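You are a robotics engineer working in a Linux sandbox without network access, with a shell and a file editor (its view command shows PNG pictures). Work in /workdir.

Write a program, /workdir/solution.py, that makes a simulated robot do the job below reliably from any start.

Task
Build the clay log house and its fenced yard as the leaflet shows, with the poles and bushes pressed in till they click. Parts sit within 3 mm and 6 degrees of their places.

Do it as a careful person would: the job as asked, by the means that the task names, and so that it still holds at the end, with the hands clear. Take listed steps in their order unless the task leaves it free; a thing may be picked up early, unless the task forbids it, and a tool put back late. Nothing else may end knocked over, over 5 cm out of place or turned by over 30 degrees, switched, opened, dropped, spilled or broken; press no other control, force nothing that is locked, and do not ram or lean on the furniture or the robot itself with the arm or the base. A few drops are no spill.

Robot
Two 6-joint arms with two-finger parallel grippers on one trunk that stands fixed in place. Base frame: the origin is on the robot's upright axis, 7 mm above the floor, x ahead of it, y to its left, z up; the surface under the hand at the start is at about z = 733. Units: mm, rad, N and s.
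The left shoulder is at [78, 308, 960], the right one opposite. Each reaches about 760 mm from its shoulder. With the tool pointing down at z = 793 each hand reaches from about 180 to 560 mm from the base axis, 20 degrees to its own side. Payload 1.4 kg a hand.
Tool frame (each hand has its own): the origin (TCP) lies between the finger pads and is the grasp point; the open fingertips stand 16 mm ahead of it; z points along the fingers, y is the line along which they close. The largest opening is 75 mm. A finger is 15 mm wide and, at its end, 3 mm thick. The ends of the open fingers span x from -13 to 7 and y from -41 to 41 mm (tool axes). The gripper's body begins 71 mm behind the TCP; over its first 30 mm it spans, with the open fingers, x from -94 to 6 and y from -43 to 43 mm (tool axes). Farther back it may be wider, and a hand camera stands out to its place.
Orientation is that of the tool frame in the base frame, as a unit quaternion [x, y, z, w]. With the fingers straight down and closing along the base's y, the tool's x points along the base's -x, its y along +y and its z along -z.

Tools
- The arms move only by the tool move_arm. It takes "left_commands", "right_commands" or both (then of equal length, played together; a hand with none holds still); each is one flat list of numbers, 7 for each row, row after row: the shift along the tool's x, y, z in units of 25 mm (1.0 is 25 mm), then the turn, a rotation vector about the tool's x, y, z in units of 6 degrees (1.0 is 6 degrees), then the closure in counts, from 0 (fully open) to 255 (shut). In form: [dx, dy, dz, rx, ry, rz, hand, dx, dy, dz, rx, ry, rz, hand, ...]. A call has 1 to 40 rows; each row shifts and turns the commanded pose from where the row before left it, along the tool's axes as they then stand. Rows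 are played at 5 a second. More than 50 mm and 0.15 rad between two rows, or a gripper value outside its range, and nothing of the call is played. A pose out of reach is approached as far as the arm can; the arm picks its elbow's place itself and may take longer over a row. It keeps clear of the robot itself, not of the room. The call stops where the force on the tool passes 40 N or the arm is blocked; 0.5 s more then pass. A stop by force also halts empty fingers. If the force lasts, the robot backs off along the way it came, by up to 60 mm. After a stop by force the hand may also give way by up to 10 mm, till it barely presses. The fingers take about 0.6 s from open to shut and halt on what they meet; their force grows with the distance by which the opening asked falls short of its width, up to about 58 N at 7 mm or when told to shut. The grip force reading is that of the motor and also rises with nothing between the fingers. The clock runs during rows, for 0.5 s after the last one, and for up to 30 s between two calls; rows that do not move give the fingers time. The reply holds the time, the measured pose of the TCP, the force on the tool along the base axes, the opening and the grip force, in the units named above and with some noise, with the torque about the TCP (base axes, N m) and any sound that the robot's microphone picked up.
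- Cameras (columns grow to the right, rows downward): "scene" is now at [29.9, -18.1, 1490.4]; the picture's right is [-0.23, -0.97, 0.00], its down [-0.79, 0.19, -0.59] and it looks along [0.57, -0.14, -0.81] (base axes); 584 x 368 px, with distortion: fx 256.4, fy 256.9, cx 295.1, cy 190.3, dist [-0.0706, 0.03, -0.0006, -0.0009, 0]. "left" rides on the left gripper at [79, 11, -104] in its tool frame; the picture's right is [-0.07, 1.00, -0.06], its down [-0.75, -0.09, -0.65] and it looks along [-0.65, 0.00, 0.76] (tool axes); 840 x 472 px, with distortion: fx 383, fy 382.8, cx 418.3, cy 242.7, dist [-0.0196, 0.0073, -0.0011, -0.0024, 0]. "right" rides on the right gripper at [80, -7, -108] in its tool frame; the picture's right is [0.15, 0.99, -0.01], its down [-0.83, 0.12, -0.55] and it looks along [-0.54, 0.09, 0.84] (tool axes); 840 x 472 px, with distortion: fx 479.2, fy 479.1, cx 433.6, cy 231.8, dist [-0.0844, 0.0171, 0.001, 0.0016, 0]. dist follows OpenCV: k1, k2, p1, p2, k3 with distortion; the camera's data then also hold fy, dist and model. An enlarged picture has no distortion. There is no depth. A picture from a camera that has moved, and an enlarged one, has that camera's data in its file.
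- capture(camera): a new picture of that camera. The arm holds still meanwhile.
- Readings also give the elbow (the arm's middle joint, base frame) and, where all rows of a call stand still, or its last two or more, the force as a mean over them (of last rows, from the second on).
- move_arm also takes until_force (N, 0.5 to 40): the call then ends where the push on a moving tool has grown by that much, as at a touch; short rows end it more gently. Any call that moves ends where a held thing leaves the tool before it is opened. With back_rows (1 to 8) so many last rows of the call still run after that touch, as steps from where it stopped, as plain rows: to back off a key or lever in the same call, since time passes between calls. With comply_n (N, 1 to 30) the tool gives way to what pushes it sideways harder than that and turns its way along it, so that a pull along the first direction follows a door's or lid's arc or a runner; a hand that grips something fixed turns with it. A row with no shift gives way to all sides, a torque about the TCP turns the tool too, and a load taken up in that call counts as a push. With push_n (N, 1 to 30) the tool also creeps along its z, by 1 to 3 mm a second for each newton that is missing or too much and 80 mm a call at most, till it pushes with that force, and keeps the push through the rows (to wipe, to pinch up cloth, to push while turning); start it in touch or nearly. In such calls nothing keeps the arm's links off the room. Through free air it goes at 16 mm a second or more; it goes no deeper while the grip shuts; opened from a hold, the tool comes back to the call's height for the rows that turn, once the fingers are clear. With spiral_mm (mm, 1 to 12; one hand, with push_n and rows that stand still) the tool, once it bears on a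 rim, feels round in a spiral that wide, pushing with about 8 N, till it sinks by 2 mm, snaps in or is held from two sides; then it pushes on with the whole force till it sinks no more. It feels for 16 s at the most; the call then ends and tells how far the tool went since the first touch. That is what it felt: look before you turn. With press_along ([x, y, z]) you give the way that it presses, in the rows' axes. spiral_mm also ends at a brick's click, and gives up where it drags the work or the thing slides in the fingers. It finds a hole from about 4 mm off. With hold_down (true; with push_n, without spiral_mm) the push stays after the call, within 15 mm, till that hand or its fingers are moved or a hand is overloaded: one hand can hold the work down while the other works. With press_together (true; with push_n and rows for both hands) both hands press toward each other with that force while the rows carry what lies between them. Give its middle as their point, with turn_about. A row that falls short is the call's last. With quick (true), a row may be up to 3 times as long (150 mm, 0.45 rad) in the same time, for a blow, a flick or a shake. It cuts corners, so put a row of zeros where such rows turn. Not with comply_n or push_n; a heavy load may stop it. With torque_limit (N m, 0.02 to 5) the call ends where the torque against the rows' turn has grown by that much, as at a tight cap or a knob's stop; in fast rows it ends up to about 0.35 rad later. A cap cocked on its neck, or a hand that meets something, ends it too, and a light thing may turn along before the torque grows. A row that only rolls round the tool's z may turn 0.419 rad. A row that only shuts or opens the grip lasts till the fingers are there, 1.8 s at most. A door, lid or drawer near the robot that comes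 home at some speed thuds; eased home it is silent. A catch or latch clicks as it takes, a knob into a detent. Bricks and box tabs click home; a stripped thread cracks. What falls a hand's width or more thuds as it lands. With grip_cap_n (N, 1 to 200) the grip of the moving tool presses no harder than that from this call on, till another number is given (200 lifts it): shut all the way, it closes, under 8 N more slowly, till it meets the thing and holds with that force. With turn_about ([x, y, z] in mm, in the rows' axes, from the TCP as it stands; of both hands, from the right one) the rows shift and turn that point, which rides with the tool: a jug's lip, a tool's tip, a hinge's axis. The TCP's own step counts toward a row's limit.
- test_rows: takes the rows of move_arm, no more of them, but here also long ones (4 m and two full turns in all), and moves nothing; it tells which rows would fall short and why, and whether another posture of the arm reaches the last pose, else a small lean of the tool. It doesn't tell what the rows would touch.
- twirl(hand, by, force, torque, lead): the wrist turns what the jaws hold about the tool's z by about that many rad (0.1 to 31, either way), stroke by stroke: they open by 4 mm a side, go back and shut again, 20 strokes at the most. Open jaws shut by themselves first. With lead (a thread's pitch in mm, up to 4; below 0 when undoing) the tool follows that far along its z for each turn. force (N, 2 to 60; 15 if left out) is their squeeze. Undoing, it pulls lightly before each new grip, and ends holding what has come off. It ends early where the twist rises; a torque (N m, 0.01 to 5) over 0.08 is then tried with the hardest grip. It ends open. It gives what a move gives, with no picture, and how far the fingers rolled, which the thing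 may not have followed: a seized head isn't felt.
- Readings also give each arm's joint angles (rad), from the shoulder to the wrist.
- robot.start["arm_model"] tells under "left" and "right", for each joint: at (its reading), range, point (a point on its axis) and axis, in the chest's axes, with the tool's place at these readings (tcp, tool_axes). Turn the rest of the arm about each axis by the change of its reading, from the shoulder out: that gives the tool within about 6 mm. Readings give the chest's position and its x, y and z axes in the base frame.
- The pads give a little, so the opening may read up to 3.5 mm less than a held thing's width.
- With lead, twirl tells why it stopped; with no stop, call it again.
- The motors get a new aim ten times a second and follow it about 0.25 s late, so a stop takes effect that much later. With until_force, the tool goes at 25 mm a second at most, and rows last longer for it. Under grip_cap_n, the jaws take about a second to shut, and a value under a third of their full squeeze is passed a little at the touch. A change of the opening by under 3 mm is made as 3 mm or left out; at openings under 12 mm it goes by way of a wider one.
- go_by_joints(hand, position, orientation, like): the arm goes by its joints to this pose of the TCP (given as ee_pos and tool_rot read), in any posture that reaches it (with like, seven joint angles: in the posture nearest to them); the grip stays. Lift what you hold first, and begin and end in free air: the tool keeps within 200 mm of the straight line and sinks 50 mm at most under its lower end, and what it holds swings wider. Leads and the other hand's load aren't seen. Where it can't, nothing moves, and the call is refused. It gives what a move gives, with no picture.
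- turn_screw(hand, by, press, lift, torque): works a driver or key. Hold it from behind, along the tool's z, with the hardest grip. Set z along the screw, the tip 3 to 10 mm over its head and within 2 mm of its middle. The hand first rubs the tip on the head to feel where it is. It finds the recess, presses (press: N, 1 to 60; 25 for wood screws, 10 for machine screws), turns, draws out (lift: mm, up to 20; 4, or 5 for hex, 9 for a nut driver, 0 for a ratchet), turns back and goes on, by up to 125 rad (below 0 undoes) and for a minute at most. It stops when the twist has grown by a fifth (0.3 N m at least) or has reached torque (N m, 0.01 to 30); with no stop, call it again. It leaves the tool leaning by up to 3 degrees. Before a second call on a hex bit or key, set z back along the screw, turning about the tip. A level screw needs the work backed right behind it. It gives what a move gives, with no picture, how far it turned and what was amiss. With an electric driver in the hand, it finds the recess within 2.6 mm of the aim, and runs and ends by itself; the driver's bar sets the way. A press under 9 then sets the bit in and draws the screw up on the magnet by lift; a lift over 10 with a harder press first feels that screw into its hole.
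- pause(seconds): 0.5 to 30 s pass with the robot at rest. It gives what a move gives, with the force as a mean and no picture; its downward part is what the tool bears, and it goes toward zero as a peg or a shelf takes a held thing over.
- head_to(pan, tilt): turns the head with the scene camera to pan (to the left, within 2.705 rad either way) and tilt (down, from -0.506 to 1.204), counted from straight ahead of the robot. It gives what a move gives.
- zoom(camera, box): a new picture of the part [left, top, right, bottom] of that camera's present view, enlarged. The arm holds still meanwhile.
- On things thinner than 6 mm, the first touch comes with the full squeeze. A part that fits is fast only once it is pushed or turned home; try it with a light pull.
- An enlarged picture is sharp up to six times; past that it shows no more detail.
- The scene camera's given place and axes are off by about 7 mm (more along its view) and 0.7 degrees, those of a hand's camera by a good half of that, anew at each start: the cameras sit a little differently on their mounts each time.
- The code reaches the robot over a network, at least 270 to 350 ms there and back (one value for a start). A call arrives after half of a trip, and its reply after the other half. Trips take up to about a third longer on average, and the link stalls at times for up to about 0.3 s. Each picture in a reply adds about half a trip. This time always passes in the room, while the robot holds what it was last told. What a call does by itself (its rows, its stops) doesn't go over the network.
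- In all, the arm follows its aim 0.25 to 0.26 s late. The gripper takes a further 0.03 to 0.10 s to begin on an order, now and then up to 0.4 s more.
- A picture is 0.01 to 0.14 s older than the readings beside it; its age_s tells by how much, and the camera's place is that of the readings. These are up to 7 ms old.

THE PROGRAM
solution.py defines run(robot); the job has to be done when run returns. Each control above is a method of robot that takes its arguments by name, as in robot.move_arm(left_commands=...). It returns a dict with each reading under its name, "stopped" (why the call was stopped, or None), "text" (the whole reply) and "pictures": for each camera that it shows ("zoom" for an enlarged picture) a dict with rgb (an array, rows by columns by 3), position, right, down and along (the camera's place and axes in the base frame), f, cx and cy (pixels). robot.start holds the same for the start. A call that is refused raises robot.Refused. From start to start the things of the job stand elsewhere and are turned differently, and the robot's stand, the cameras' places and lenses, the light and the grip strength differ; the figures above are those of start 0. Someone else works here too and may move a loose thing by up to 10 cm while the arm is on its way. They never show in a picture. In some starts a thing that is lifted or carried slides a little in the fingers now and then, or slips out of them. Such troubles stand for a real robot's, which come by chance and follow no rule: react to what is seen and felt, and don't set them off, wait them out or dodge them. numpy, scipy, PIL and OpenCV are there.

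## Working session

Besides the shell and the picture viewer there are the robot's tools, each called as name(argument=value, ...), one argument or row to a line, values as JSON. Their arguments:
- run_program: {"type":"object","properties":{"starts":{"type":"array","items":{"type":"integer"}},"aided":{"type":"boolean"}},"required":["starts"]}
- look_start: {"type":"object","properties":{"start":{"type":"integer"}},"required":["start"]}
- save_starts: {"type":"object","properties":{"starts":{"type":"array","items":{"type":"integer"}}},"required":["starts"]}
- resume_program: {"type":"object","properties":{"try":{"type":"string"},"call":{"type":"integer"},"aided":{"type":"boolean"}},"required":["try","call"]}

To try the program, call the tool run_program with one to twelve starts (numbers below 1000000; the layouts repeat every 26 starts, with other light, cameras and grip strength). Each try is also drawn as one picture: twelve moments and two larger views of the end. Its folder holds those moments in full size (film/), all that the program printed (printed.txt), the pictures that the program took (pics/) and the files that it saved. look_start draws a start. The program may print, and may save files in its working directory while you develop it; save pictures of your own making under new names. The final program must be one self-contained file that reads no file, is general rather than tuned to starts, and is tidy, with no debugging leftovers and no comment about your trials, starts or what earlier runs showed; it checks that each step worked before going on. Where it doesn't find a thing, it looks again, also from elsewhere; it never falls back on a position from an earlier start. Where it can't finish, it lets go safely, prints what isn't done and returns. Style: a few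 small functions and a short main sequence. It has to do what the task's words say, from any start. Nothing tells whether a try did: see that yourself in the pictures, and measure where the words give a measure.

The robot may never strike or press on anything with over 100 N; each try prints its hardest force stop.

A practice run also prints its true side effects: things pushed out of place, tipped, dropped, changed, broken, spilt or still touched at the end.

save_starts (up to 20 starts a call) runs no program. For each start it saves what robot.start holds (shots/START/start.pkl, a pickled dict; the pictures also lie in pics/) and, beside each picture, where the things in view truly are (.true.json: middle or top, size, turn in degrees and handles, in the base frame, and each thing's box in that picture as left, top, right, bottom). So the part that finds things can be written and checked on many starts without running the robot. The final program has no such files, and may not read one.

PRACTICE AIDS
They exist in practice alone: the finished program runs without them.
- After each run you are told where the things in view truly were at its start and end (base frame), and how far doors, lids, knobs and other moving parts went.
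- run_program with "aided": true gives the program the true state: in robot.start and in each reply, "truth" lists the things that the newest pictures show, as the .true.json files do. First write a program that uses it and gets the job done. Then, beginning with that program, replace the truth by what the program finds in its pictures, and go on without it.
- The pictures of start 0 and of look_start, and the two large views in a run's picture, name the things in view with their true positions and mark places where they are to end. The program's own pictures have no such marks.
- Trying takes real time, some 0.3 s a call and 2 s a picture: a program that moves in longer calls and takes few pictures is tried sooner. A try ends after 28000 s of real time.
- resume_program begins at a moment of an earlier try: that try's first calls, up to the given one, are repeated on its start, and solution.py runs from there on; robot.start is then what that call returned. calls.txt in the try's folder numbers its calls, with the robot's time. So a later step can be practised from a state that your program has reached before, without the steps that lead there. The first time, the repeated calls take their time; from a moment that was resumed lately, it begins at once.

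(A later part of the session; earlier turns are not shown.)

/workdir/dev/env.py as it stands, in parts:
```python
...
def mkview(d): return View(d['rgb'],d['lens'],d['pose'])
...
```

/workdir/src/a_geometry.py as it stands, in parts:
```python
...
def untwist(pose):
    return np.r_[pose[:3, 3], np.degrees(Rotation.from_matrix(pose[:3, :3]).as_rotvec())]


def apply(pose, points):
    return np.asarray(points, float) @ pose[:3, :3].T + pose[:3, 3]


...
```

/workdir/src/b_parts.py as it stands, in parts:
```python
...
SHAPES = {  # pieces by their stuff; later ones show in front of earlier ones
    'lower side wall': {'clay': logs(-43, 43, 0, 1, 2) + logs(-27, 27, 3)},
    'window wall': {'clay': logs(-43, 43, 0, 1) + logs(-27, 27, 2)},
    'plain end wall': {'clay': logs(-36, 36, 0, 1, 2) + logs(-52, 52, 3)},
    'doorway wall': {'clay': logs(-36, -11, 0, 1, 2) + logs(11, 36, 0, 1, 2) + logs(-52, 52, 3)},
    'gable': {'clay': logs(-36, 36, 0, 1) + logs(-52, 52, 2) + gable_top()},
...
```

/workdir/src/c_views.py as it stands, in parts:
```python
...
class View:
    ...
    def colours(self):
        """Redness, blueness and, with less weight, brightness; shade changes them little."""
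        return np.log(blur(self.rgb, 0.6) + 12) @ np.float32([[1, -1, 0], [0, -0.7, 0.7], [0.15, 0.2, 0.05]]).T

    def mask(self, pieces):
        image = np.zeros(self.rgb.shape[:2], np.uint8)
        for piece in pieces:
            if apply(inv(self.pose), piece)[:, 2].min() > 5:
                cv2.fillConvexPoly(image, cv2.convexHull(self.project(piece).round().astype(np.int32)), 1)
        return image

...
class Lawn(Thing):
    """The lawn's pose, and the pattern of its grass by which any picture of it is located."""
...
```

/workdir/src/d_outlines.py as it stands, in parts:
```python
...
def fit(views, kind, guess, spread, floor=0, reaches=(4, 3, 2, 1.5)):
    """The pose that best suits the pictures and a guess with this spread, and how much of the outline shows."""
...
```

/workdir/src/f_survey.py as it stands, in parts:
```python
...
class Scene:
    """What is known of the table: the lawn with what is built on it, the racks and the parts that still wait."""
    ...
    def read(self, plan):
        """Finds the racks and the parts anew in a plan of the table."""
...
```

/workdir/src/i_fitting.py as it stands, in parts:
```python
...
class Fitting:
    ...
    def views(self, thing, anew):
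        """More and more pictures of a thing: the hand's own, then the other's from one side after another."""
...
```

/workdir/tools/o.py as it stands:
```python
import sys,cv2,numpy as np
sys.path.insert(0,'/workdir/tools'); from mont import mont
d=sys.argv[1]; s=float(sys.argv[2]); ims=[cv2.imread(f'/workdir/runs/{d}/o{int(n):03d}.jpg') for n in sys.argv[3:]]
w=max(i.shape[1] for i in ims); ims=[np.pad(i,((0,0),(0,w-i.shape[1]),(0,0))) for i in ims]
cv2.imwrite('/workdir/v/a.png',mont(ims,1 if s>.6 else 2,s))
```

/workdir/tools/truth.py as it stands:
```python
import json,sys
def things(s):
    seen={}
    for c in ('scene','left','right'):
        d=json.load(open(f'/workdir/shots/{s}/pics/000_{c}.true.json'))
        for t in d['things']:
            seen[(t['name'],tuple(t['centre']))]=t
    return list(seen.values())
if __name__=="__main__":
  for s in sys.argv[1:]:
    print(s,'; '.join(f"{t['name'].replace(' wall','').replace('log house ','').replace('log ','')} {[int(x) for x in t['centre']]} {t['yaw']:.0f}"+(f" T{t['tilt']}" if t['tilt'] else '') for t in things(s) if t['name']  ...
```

```bash
cd /workdir && grep -v "  lawn .* \[" runs/029_start13/dbg.txt | cut -c1-170 | awk 'NR<8 || NR>36'; python3 tools/o.py 029_start1 .55 11 12 13 14
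```

```text
cal [-0.02  0.24  0.06 -0.81 -1.19 -0.65  1.94  2.64  4.79 -0.19  0.17 -0.   -1.8   0.12 -0.01 -1.14 -0.14  0.45 -1.42 -0.4  -2.41  1.64 -0.41  1.49 -0.48  0.08  0.07 -8.
  0.31] res [1.82 2.   2.01 2.56]
[63 67s] surveyed; missing [] wall [460.  -14.4]
ckpt 63
[63 67s] arrangement [('lawn', array([-212.28,  111.24])), ('wall rack', array([-150,   40]))]
[63 67s] ===== drag lawn [-212.3  111.2    0.     0.     0.    -0. ] right dowel [-101.8   53.4]
[67 99s] gripped [-0.8  0.1  0.2  0.   0.3 -0.1] 3.6
[187 271s] gripped [ 0.3 -0.1 -0.6 -0.1 -0.2  0.2] 9.8
[189 274s] hauled [ -9.4 -14.7] [-4.5 -7.5  1.4  0.6 -0.6  0.2] [4.2, 5.4, 2.5]
[195 282s]  rack 0.5341096 [4.6 7.4 0.  0.  0.  0. ]
[195 282s] ===== drag wall rack [ -9.6 -14.6   0.    0.    0.   -0.5] left lower side wall [ -9.6 -14.6]
[200 288s] located #6 lower side wall 0.73 [-4.1 -1.2  0.2 -1.4  0.6  0.1] 0.74 0.74 0.74 0.74 true[  4.5 -17.8   1.3] yaw -1 tilt 0/1
[204 294s] gripped [-0.1 -1.  -0.9  0.  -0.3 -0.2] 9.8
[206 298s] hauled [ -9.6 -14.6] [-2.8 -5.8  1.6  0.8 -0.9  0.3] [5.7, 6.0, 2.4]
[212 305s]  rack 0.54533744 [ 3.2  3.9  0.   0.   0.  -0.5]
[212 305s] ===== drag wall rack [-10.1 -12.7   0.    0.    0.    0. ] left lower side wall [-10.1 -12.7]
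[217 311s] located #7 lower side wall 0.73 [-0.  -0.7  0.2 -0.4  0.  -0.1] 0.73 0.73 0.73 0.73 true[  4.1 -17.5   1. ] yaw -1 tilt 0/1
[220 316s] gripped [-1.4  1.1 -1.  -0.1  0.1 -0. ] 9.8
[222 320s] hauled [-10.1 -12.7] [-3.6 -4.4  1.7  0.8 -1.1 -0.1] [4.9, 6.2, 1.7]
[228 327s]  rack 0.53660977 [3.8 4.3 0.  0.  0.  0. ]
ckpt 228
[228 327s] ===== lower side wall
[233 333s] located #8 lower side wall 0.74 [ 0.5  1.4 -0.3  0.3 -0.3 -0.4] 0.74 0.74 0.74 0.74 true[  4.1 -17.1   1.4] yaw -2 tilt 0/1
[239 342s] gripped [-1.1  0.2 -0.5 -0.1  0.4  0.2] 10.1
[240 344s] fetched lower side wall left 0.25
[245 349s] located #9 lower side wall 0.73 [ 0.6 -0.6 -1.8 -0.5 -0.2 -0.2] 0.73 0.73 0.73 0.73 true[-0.9  0.7  0.7] yaw 0 tilt 1/1
[247 353s]  trim [-2.   1.9 -8.3  0.3  0.8  0. ]
[249 356s]  landed [-0.5 -1.  -7.9  0.   0.   0. ] [1.3, -0.9, 0.9]
[250 358s]  pushed 5 [-1.2 -1.2 -0.9  0.  -0.1  0. ] [-2.3, 3.7, 6.9] []
[252 358s] located #10 lower side wall 0.71 [-0.1  0.3 -0.1  0.1  0.2  0.1] 0.71 0.66 0.71 0.71 true[-0.8  0.4  1.1] yaw 1 tilt 0/0
[258 367s] located #11 lower side wall 0.73 [-0.5  0.  -0.1  0.3 -0.1  0. ] 0.73 0.73 0.73 0.73 true[-0.7  0.3  0.1] yaw 1 tilt 0/0
ckpt 258
[258 367s] ===== lower side wall
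[266 377s] located #12 lower side wall 0.71 [-3.2  0.9  0.4 -1.1 -0.4  0.6] 0.72 0.72 0.72 0.72 true[  2.9 -12.8   0.6] yaw -2 tilt 0/1
[277 392s] gripped [ 1.8 -0.6 -0.9 -0.1 -0.3  0.2] 9.8
[278 394s] fetched lower side wall left 0.1
[285 401s] located #13 lower side wall 0.73 [-2.8  0.4 -1.2  0.3  0.3 -0.4] 0.74 0.74 0.74 0.74 true[-0.3  0.2 -0. ] yaw 1 tilt 1/1
[287 406s]  trim [-1.9  1.6 -9.3  0.3  0.8 -0.2]
[289 409s]  landed [  0.5   0.2 -10.7  -0.1  -0.3  -0.1] [0.0, -0.4, 1.3]
[290 411s]  pushed 5 [ 1.8  0.3 -1.  -0.1 -0.4 -0.1] [1.9, -2.9, 8.5] []
[292 411s] located #14 lower side wall 0.73 [-0.2 -0.2  0.1 -0.   0.3  0. ] 0.73 0.68 0.73 0.73 true[-0.2 -0.3  1. ] yaw 0 tilt 0/0
[298 418s] located #15 lower side wall 0.77 [ 0.5  0.3  0.   0.1 -0.  -0.1] 0.77 0.77 0.77 0.77 true[-0.2 -0.2 -0. ] yaw 0 tilt 0/0
ckpt 298
[298 418s] ===== door
[303 426s] located #16 door 0.61 [ 6.  -1.7 -1.9  0.3  0.  -0. ] 0.32 0.20 0.62 0.62 true[ -1.3 -11.1   1.4] yaw -2 tilt 0/1
[307 432s] gripped [ 0.   1.  -0.9  0.  -0.   0.1] 5.0
[308 434s] fetched door right 0.17
[315 442s] located #17 door 0.69 [-0.1 -0.2  0.7  0.2  0.6 -0.1] 0.69 0.19 0.62 0.10 true[-0.2 -0.1 -0.8] yaw 1 tilt 13/14
[317 446s]  trim [-2.9 -1.5 -7.8 -0.1  0.7  0.4]
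[319 449s]  landed [-0.4  0.1 -3.6 -0.1 -0.2  0.1] [-1.1, -0.2, 3.1]
[321 452s]  pushed 5 [ 0.2 -0.5 -0.1  0.1 -0.2 -0. ] [-1.4, -0.8, 7.2] []
[323 452s] located #18 door 0.31 [-0.  -0.4  3.4  0.  -7.9  0. ] 0.30 0.29 0.34 0.01 true[ 0.1  0.4 -3.5] yaw 1 tilt 1/8
[327 458s] located #19 door 0.43 [-0.6  0.3 -0.3 -0.1 -0.1  0. ] 0.43 0.26 0.32 0.30 0.19 true[-0.1 -0.3  0.1] yaw 1 tilt 1/0
[331 464s] located #20 door 0.4 [ 0.   0.6 -0.1 -0.1  0.1  0.1] 0.40 0.18 0.41 0.24 0.32 0.27 true[-0.7 -0.6 -0.1] yaw 1 tilt 1/0
[337 471s] located #21 door 0.52 [-0.9 -0.3 -0.4  0.3 -0.2  0.5] 0.52 0.48 0.49 0.51 true[0.7 0.4 0.4] yaw 1 tilt 0/0
ckpt 337
[337 471s] ===== doorway wall
[343 480s] located #22 doorway wall 0.68 [-12.1   1.3   1.8   1.5   0.1   0.6] 0.27 0.73 0.30 0.73 true[  5.5 -13.8   1.2] yaw -2 tilt 0/3
[349 487s] gripped [-0.2 -0.6 -2.  -0.1  0.2 -0.3] 10.1
[350 489s] fetched doorway wall left 0.62
[356 496s] TROUBLE Lost('the lawn has moved') lawn_view < views < sight < measure < insert < place_part | 
[379 513s] surveyed; missing [] wall [460.  -14.4]
[384 545s] located #23 doorway wall 0.73 [ 0.3  5.5 -1.6  0.9 -0.8 -0.2] 0.06 0.75 0.75 0.75 true[-0.8 -3.9  2.1] yaw 1 tilt 0/1
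[387 550s] gripped [-1.1  0.9 -0.2  0.   0.4 -0.2] 9.8
[388 552s] fetched doorway wall left 0.13
[393 558s] located #24 doorway wall 0.7 [-0.2 -0.2 -1.2  0.2 -0.2  0.4] 0.71 0.69 0.71 0.71 true[-0.   0.5  0.4] yaw -0 tilt 1/1
[395 562s]  trim [-1.4  1.4 -7.6  0.   0.8 -0.2]
[397 565s]  landed [ 1.  -0.2 -1.   0.2 -0.1 -0.1] [0.4, 0.3, 5.9]
[398 567s]  probed [ 2.1 -0.5 31.9  0.2 -0.1 -0.3] [1.2, 0.2, 8.6]
[401 571s]  landed [-1.7  0.3 -8.7  0.2  0.   0.1] [-0.2, -1.3, 1.5]
[402 573s]  pushed 5 [ 0.6  0.1 -1.   0.2  0.  -0.2] [1.3, -0.5, 8.1] []
[404 573s] located #25 doorway wall 0.54 [ 0.6  0.3  0.2 -0.  -0.4 -0.2] 0.54 0.01 0.54 0.03 true[-0.4 -0.1 -0.1] yaw 0 tilt 0/1
[410 580s] located #26 doorway wall 0.56 [ 0.8  0.4  0.4  0.7 -0.1 -0.6] 0.56 0.55 0.56 0.53 true[-0.5 -0.2 -0.4] yaw 1 tilt 0/1
ckpt 410
[410 580s] ===== plain end wall
[415 588s] located #27 plain end wall 0.71 [ 0.2  5.4 -1.5  0.5 -0.1 -0.3] 0.05 0.72 0.73 0.72 true[-1.1 -3.   1.6] yaw 1 tilt 0/0
[418 593s] gripped [-0.4 -0.1 -1.6 -0.   0.2  0. ] 9.8
[419 595s] fetched plain end wall left 0.09
[425 602s] located #28 plain end wall 0.61 [-0.5 -0.3 -1.7 -0.1 -0.3  0.2] 0.61 0.01 0.61 0.03 true[-1.2 -0.   0.5] yaw 1 tilt 1/1
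[427 606s]  trim [ 0.6 -1.5 -2.2 -0.4  0.3 -0.4]
[429 609s]  landed [ 0.3  4.1 -0.   1.   0.2 -0.1] [0.3, -0.3, 1.9]
[432 614s]  landed [-0.4  0.3 -3.8  0.6  0.  -0.4] [-3.1, 2.1, 0.6]
[433 615s]  pushed 5 [ 0.8 -0.8 -1.9 -0.   0.   0. ] [-1.9, 2.0, 5.0] []
[435 615s] located #29 plain end wall 0.6 [-0.1  0.2 -0.2  0.1  0.2 -0.3] 0.60 0.59 0.60 0.58 true[-0.7  0.2  1.3] yaw 0 tilt 0/0
[441 623s] located #30 plain end wall 0.58 [ 0.4  0.5 -0.1  0.7 -0.1 -0.7] 0.59 0.55 0.57 0.50 true[-0.9 -0.3  0.1] yaw 1 tilt 0/1
ckpt 441
[441 623s] ===== short fence
[447 631s] located #31 short fence 0.55 [ 4.5 -1.3 -1.7  0.4 -0.2  0. ] 0.47 0.56 0.56 0.56 true[-82.1   4.1   2.4] yaw 1 tilt 0/0
[453 639s] gripped [ 0.7 -0.5 -1.2  0.2  0.  -0.2] 5.5
[454 641s] fetched short fence right 0.1
[460 648s] located #32 short fence 0.65 [-0.9  0.  -1.5 -0.  -0.4 -0.1] 0.65 0.63 0.65 0.65 true[164.6 364.2 -45.1] yaw 36 tilt 0/1
[462 652s]  trim [-1.4 -1.7 -7.4 -0.2  0.7  0.3]
[464 655s]  landed [ 0.4 -0.7 -8.  -0.2 -0.1  0.1] [0.8, 1.1, 4.1]
[465 657s]  pushed 5 [ 0.6 -0.2 -0.4  0.  -0.  -0. ] [1.4, 1.5, 5.0] []
[467 657s] located #33 short fence 0.66 [ 0.1 -0.3  0.4  0.1  0.3 -0.2] 0.66 0.20 0.66 0.21 true[159.7 364.1  -4.2] yaw 37 tilt 0/0
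[472 663s] located #34 short fence 0.65 [-0.2 -0.4  0.7  0.1  0.2 -0.4] 0.65 0.65 0.65 0.65 true[158.3 364.7  -4.1] yaw 37 tilt 0/0
ckpt 472
[472 663s] ===== short fence
[472 663s] TROUBLE Stuck('no short fence can be brought to its place') next_move < <lambda> < fetch < place_part | 
[488 668s] surveyed; missing [] wall [460.  -14.4]
[488 668s] TROUBLE Stuck('no short fence can be brought to its place') next_move < <lambda> < fetch < place_part | 
[502 668s] surveyed; missing [] wall [460.  -14.4]
[502 668s] TROUBLE Stuck('no short fence can be brought to its place') next_move < <lambda> < fetch < place_part | 
```

View /workdir/v/a.png

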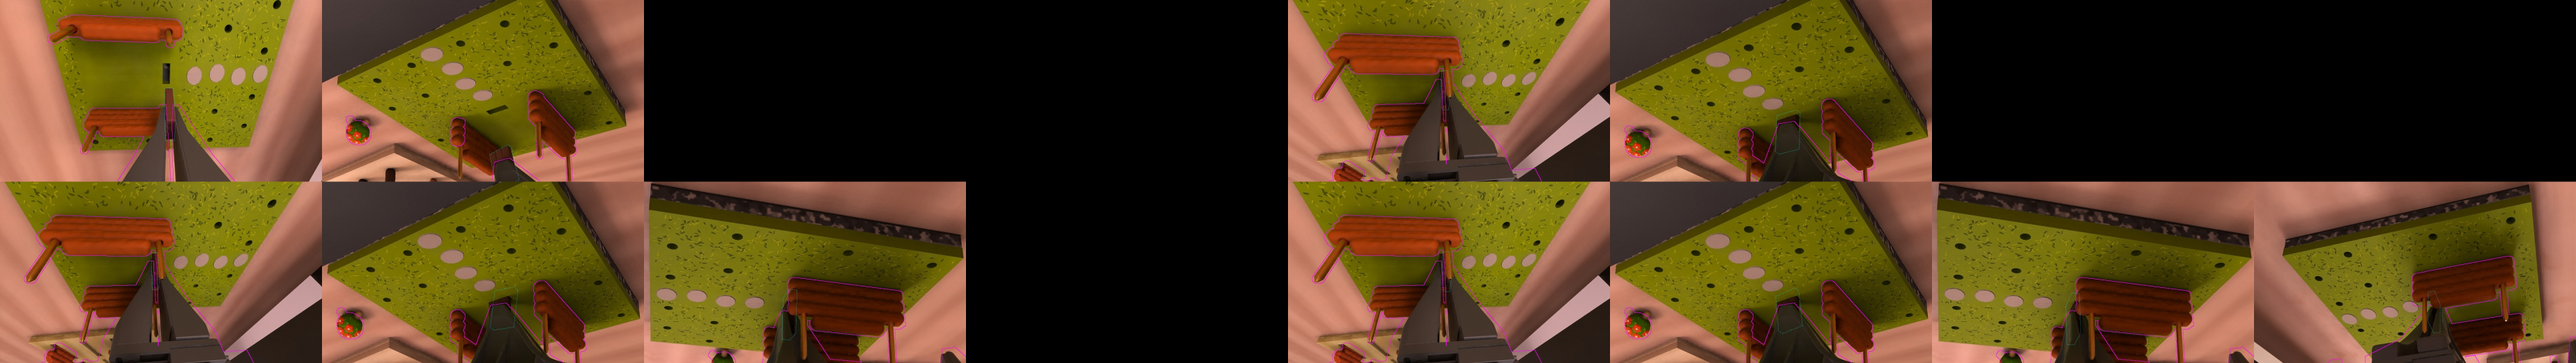

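```bash
cd /workdir && sed -n 7,40p runs/029_start13/dbg.txt | cut -c1-150; grep "  lawn " runs/029_start13/dbg.txt | cut -c1-100| awk 'NR%3==0'; python3 - <<'E'
import cv2,numpy as np
a=[cv2.imread(f'/workdir/runs/{f}.jpg') for f in ('029_start1/s63','029_start2/s213','029_start13/s488')]
cv2.imwrite('/workdir/v/b.png',cv2.resize(np.vstack([i[:,100:] for i in a]),None,fx=.75,fy=.75,interpolation=cv2.INTER_AREA))
E
cat tools/oc.py; python3 tools/oc.py 029_start2 30 4
```

```text
[67 99s] gripped [-0.8  0.1  0.2  0.   0.3 -0.1] 3.6
[73 109s] hauled [-101.8   53.4] [-103.3   58.7   -2.2    0.3    0.2    1. ] [9.3, -2.4, 0.8]
[79 117s] ===== drag lawn [-117.    75.9    0.     0.     0.   -13.4] right dowel [-117.    75.9]
[83 125s] gripped [-0.5 -0.   0.9  0.1  0.1  0.2] 3.6
[90 136s] hauled [-117.    75.9] [-122.8   79.5   -3.3    0.7    1.5    0.3] [7.7, -3.2, 0.2]
[96 143s] ===== drag lawn [-35.5  -7.    0.    0.    0.   12.2] left dowel [-35.5  -7. ]
[100 151s] gripped [-0.3  1.2  0.4  0.4  0.2 -0.3] 3.8
[103 156s] hauled [-35.5  -7. ] [-37.5  -7.   -0.1  -0.1   0.7  -0. ] [10.1, 2.5, 0.5]
[109 163s] ===== drag wall rack [-150.   40.    0.    0.    0.    0.] left window wall [-150.   40.]
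[113 168s] located #1 window wall 0.74 [-0.3  4.  -1.4  1.   0.3 -0.9] 0.75 0.75 0.75 0.75 true[-0.2 -3.7  2. ] yaw 1 tilt 0/0
[116 173s] gripped [ 1.5  0.4  0.4  0.1 -0.   0.2] 9.8
[124 186s] hauled [-150.   40.] [-150.1   44.7    0.8    0.8    0.2    1. ] [6.9, 0.7, 2.4]
[130 193s]  rack 0.4919588 [ 9.5 10.2 -0.   0.   0.   1. ]
[130 193s] ===== drag wall rack [ -9.3 -14.8   0.    0.    0.   -1. ] left plain end wall [ -9.3 -14.8]
[134 198s] located #2 plain end wall 0.73 [-4.6  6.3 -2.1  1.3 -0.  -0.4] 0.02 0.76 0.76 0.76 true[  5.1 -18.2   2.6] yaw -2 tilt 0/1
[137 203s] gripped [-0.3  0.2  0.3  0.  -0.2 -0.1] 9.8
[139 206s] hauled [ -9.3 -14.8] [ -7.1 -13.7   0.1  -0.6  -0.1  -0.2] [5.2, 5.0, 2.5]
[145 214s]  rack 0.511399 [ 6.7 13.2  0.   0.   0.   0. ]
[145 214s] ===== drag wall rack [ -8.9 -14.4   0.    0.    0.   -1. ] left doorway wall [ -8.9 -14.4]
[149 220s] located #3 doorway wall 0.74 [-4.8  4.5 -2.3  1.  -0.3 -0.3] 0.25 0.77 0.77 0.77 true[  6.1 -12.4   2.7] yaw -1 tilt 0/2
[152 225s] gripped [ 0.1 -0.3 -0.9 -0.   0.1  0.2] 9.8
[154 228s] hauled [ -8.9 -14.4] [ -6.7 -13.1   1.1  -0.2   0.    0.1] [5.2, 4.0, 0.5]
[160 235s]  rack 0.514566 [ 6.7 13.5  0.   0.   0.  -0.5]
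[160 235s] ===== drag wall rack [ -9.  -14.7   0.    0.    0.   -0.5] left lower side wall [ -9.  -14.7]
[165 241s] located #4 lower side wall 0.74 [-5.6  4.2 -0.9  1.9  0.2 -0.2] 0.51 0.75 0.75 0.75 true[  4.5 -12.    1.4] yaw -1 tilt 0/2
[169 247s] gripped [ 1.1  0.2  0.6  0.2 -0.1  0. ] 9.8
[171 250s] hauled [ -9.  -14.7] [-4.  -7.9  1.5  0.8 -0.4  0.3] [6.6, 5.2, 2.6]
[177 258s]  rack 0.535041 [4.4 7.9 0.  0.  0.  0. ]
[177 258s] ===== drag wall rack [ -9.4 -14.7   0.    0.    0.   -0.5] left lower side wall [ -9.4 -14.7]
[182 264s] located #5 lower side wall 0.75 [-6.6  6.3 -1.6  0.8 -0.4 -0.7] 0.03 0.78 0.78 0.78 true[  4.6 -17.6   1.8] yaw -2 tilt 0/0
[187 271s] gripped [ 0.3 -0.1 -0.6 -0.1 -0.2  0.2] 9.8
[189 274s] hauled [ -9.4 -14.7] [-4.5 -7.5  1.4  0.6 -0.6  0.2] [4.2, 5.4, 2.5]
[195 282s]  rack 0.5341096 [4.6 7.4 0.  0.  0.  0. ]
[195 282s] ===== drag wall rack [ -9.6 -14.6   0.    0.    0.   -0.5] left lower side wall [ -9.6 -14.6]
[251 358s]  lawn left [-6.  -2.4 -1.8 -0.1  0.1  2.3]
[258 367s]  lawn right [-3.9 -0.7  0.2  0.1 -0.1  2.5]
[291 411s]  lawn left [-5.7 -3.6 -0.9 -0.2  0.2  2.2]
[298 418s]  lawn right [-2.7 -1.2  1.   0.3  0.   2. ]
[322 452s]  lawn right [-4.5 -1.1 -0.6  0.3  0.   2.4]
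[331 464s]  lawn left [-3.7 -3.8  0.3  0.   0.1  2.5]
[354 494s]  lawn left [-6.1 -2.9 -0.7  0.1  0.2  1.9]
[393 558s]  lawn right [-3.5  1.3 -0.9  0.3  0.1  0.1]
[409 580s]  lawn left [-3.4 -1.   0.1 -0.5  0.3 -0.3]
[425 602s]  lawn right [-1.6 -1.3 -2.6 -0.1  0.1 -0.2]
[440 623s]  lawn left [-2.5 -0.8  0.5 -0.6  0.2 -0.2]
[460 648s]  lawn left [-3.9  1.7 -3.7  0.3  0.5 -0. ]
[471 663s]  lawn right [ 0.   3.4  1.1  0.6 -0.1 -0. ]
# crops round the fitted thing: oc.py run half n n n
exec(open('/workdir/dev/env.py').read())
d=sys.argv[1]; h=float(sys.argv[2]); ims=[]
for n in sys.argv[3:]:
    V,t=pickle.load(open(f'/workdir/runs/{d}/o{int(n):03d}.pkl','rb'))
    for x in V:
        v=mkview(x); c=apply(t['pose'],marks(t['kind']).mean(0)); p=v.project(c); k=200/(h*v.scale(c)); M=np.array([[k,0,200-k*p[0]],[0,k,200-k*p[1]],[0,0,1]])
        im=bgr(cv2.warpAffine(v.rgb,M[:2],(400,400),flags=cv2.INTER_CUBIC)); im=(255*(im/255)**.7).astype(np.uint8); w=View(im,M@v.lens,v.pose)
        for q in w.project(outline(w,t['kind'],t['pose'],h/30)[0]).round().astype(int): cv2.circle(im,q.tolist(),0,(255,255,0))
        im=np.ascontiguousarray(im[::-1,::-1]); cv2.putText(im,n,(5,20),0,.6,(255,255,255),2); ims.append(im)
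cv2.imwrite('/workdir/v/a.png',mont(ims,4,1))
```

View /workdir/v/b.png

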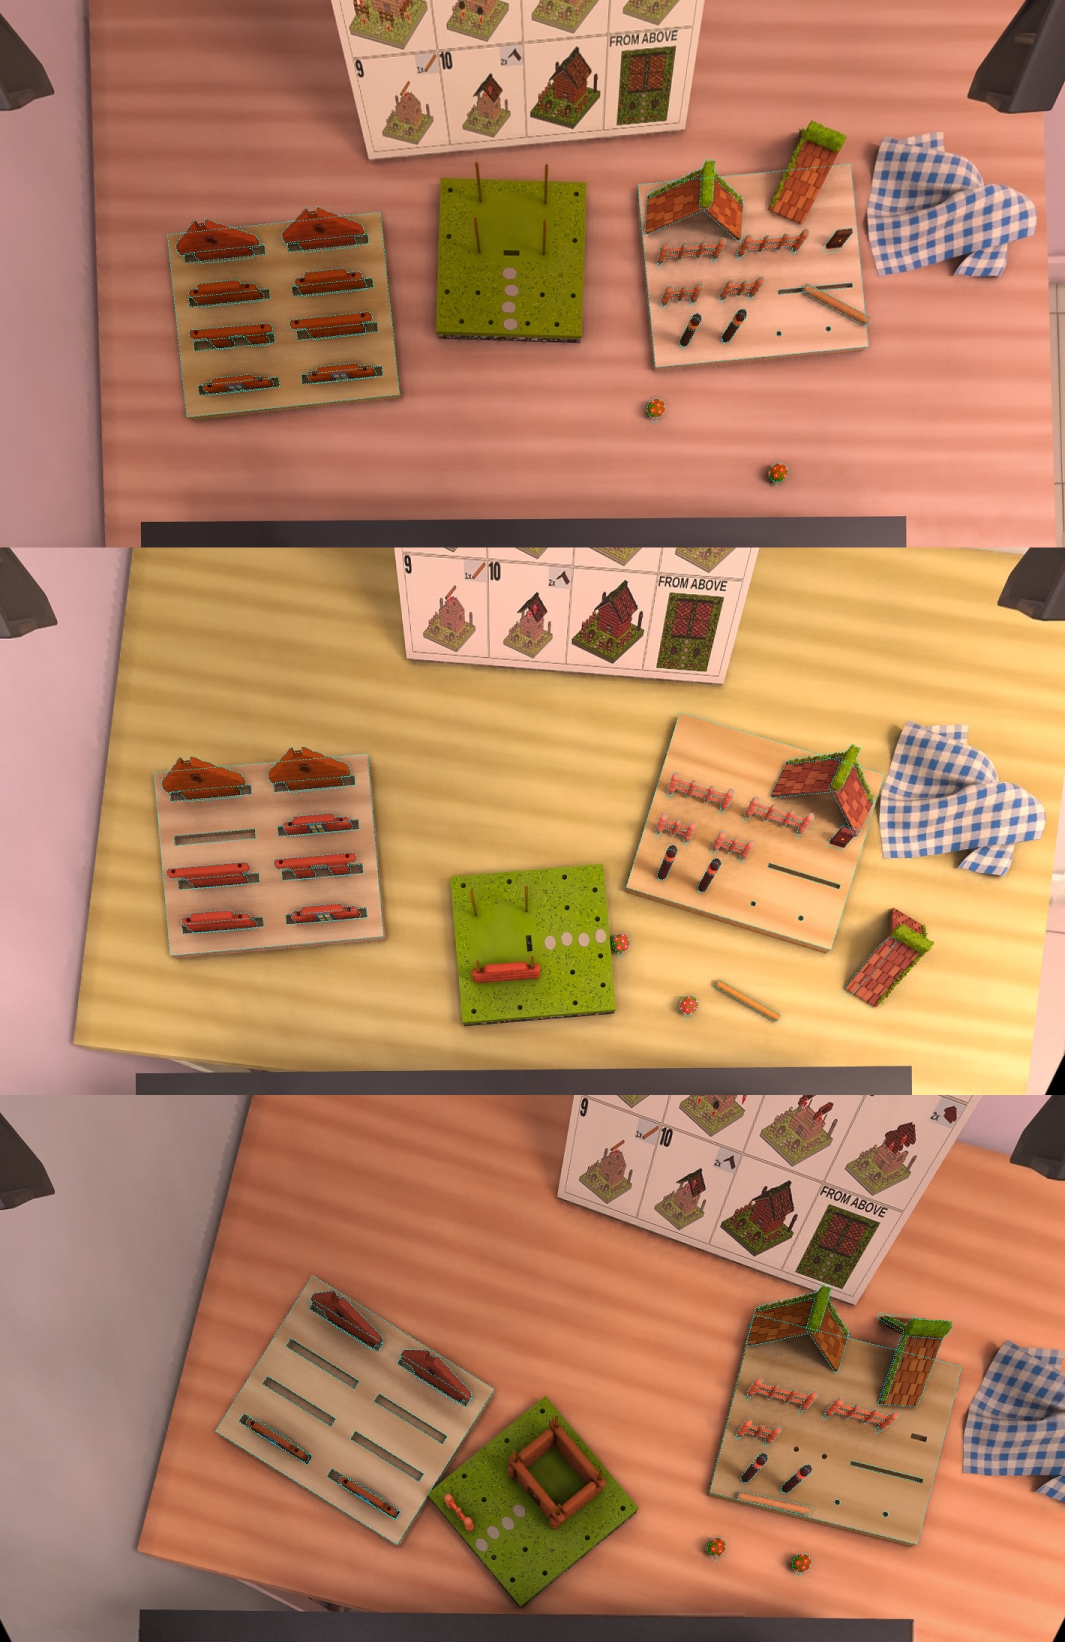

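View /workdir/v/a.png

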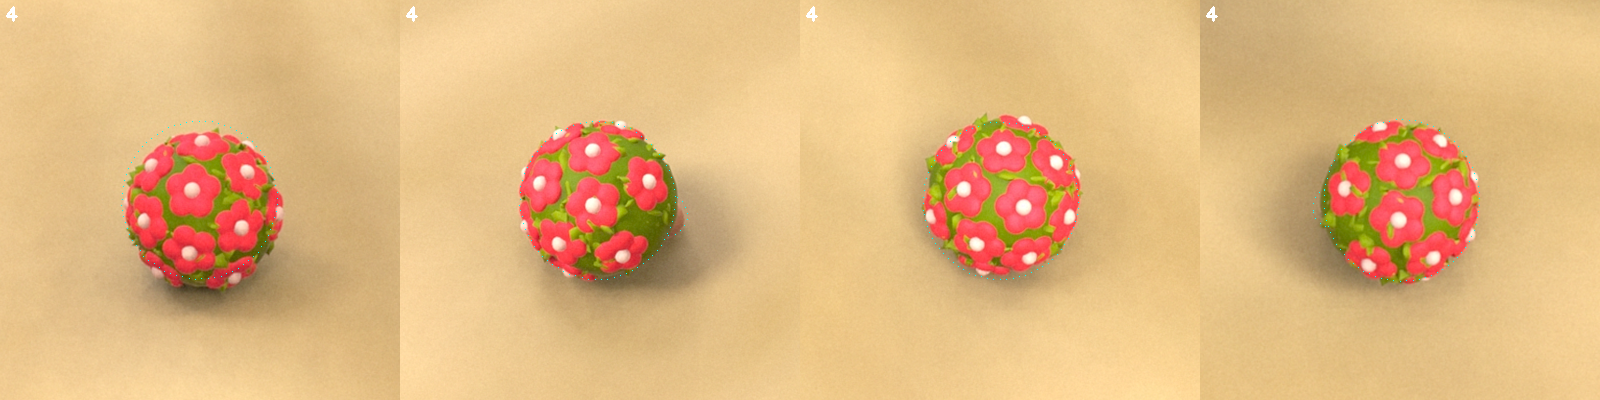

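```bash
cd /workdir && cat > dev/t16.py <<'E'
exec(open('/workdir/dev/env.py').read())
def load(f):
    d=pickle.load(open(f'/workdir/runs/{f}.pkl','rb')); l=Lawn.__new__(Lawn); l.kind='lawn'; l.pose=d['lawn']; sc=Scene(None,l); sc.built=d['built']; return sc,mkview(d['plan'])
_r=rated
def rated(views,kind,guess,spread,floor=0,grass=None):
    s,t=_r(views,kind,guess,spread,floor,grass)
    if kind==sys.argv[1]:
        v=views[0]; raw=fit(views,kind,guess,spread,floor)[0]
        if raw>.28:
            tones=[]; cov=v.cover.copy()
            for st,ps in reversed(SHAPES[kind].items()):
                m=v.mask([apply(t.pose,p) for p in ps]); tones.append((np.median(v.colours[cv2.erode(m,np.ones((3,3)))>cov],0)-grass)[::2]); cov|=m
            print(f'{s:.2f} raw {raw:.2f}',untwist(t.pose).round(),*tones)
    return s,t
if __name__=='__main__':
  for f in sys.argv[2:]:
    sc,v=load(f); sc.read(v); print(f,sc.missing)
E
export OMP_NUM_THREADS=1; python3 dev/t16.py 'roof half' 029_start1/s63 029_start2/s213
```

```text
0.53 raw 0.53 [ 581. -221.  754.    0.    2.   -4.] [-0.08  0.03] [ 0.71 -0.01]
0.29 raw 0.29 [ 637. -362.  761.   -1.   -2.   69.] [-0.12  0.01] [0.71 0.03]
0.06 raw 0.29 [409. 145. 752.   9.  -8.  96.] [0.38 0.09] [0.39 0.15]
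0.29 raw 0.29 [ 637. -362.  761.   -1.   -2.   69.] [-0.12  0.01] [0.71 0.03]
0.06 raw 0.29 [409. 145. 752.   9.  -8.  96.] [0.38 0.09] [0.39 0.15]
0.29 raw 0.29 [ 637. -362.  761.   -1.   -2.   69.] [-0.12  0.01] [0.71 0.03]
0.06 raw 0.29 [409. 145. 752.   9.  -8.  96.] [0.38 0.09] [0.39 0.15]
029_start1/s63 ['roof half']
0.49 raw 0.49 [ 536. -389.  750.    0.    1.  -25.] [ 0.07 -0.04] [ 0.83 -0.08]
0.19 raw 0.30 [ 531. -386.  751.    7.   -1.  154.] [ 0.26 -0.04] [ 0.82 -0.08]
0.29 raw 0.29 [ 331. -475.  739.    2.    1.   59.] [ 0.08 -0.05] [ 0.78 -0.03]
0.07 raw 0.30 [ 490. -180.  747.    1.    1.   73.] [0.38 0.17] [0.41 0.1 ]
0.29 raw 0.29 [ 331. -475.  739.    2.    1.   59.] [ 0.08 -0.05] [ 0.78 -0.03]
0.07 raw 0.30 [ 490. -180.  747.    1.    1.   73.] [0.38 0.17] [0.41 0.1 ]
0.29 raw 0.29 [ 331. -475.  739.    2.    1.   59.] [ 0.08 -0.05] [ 0.78 -0.03]
029_start2/s213 ['roof half']
```

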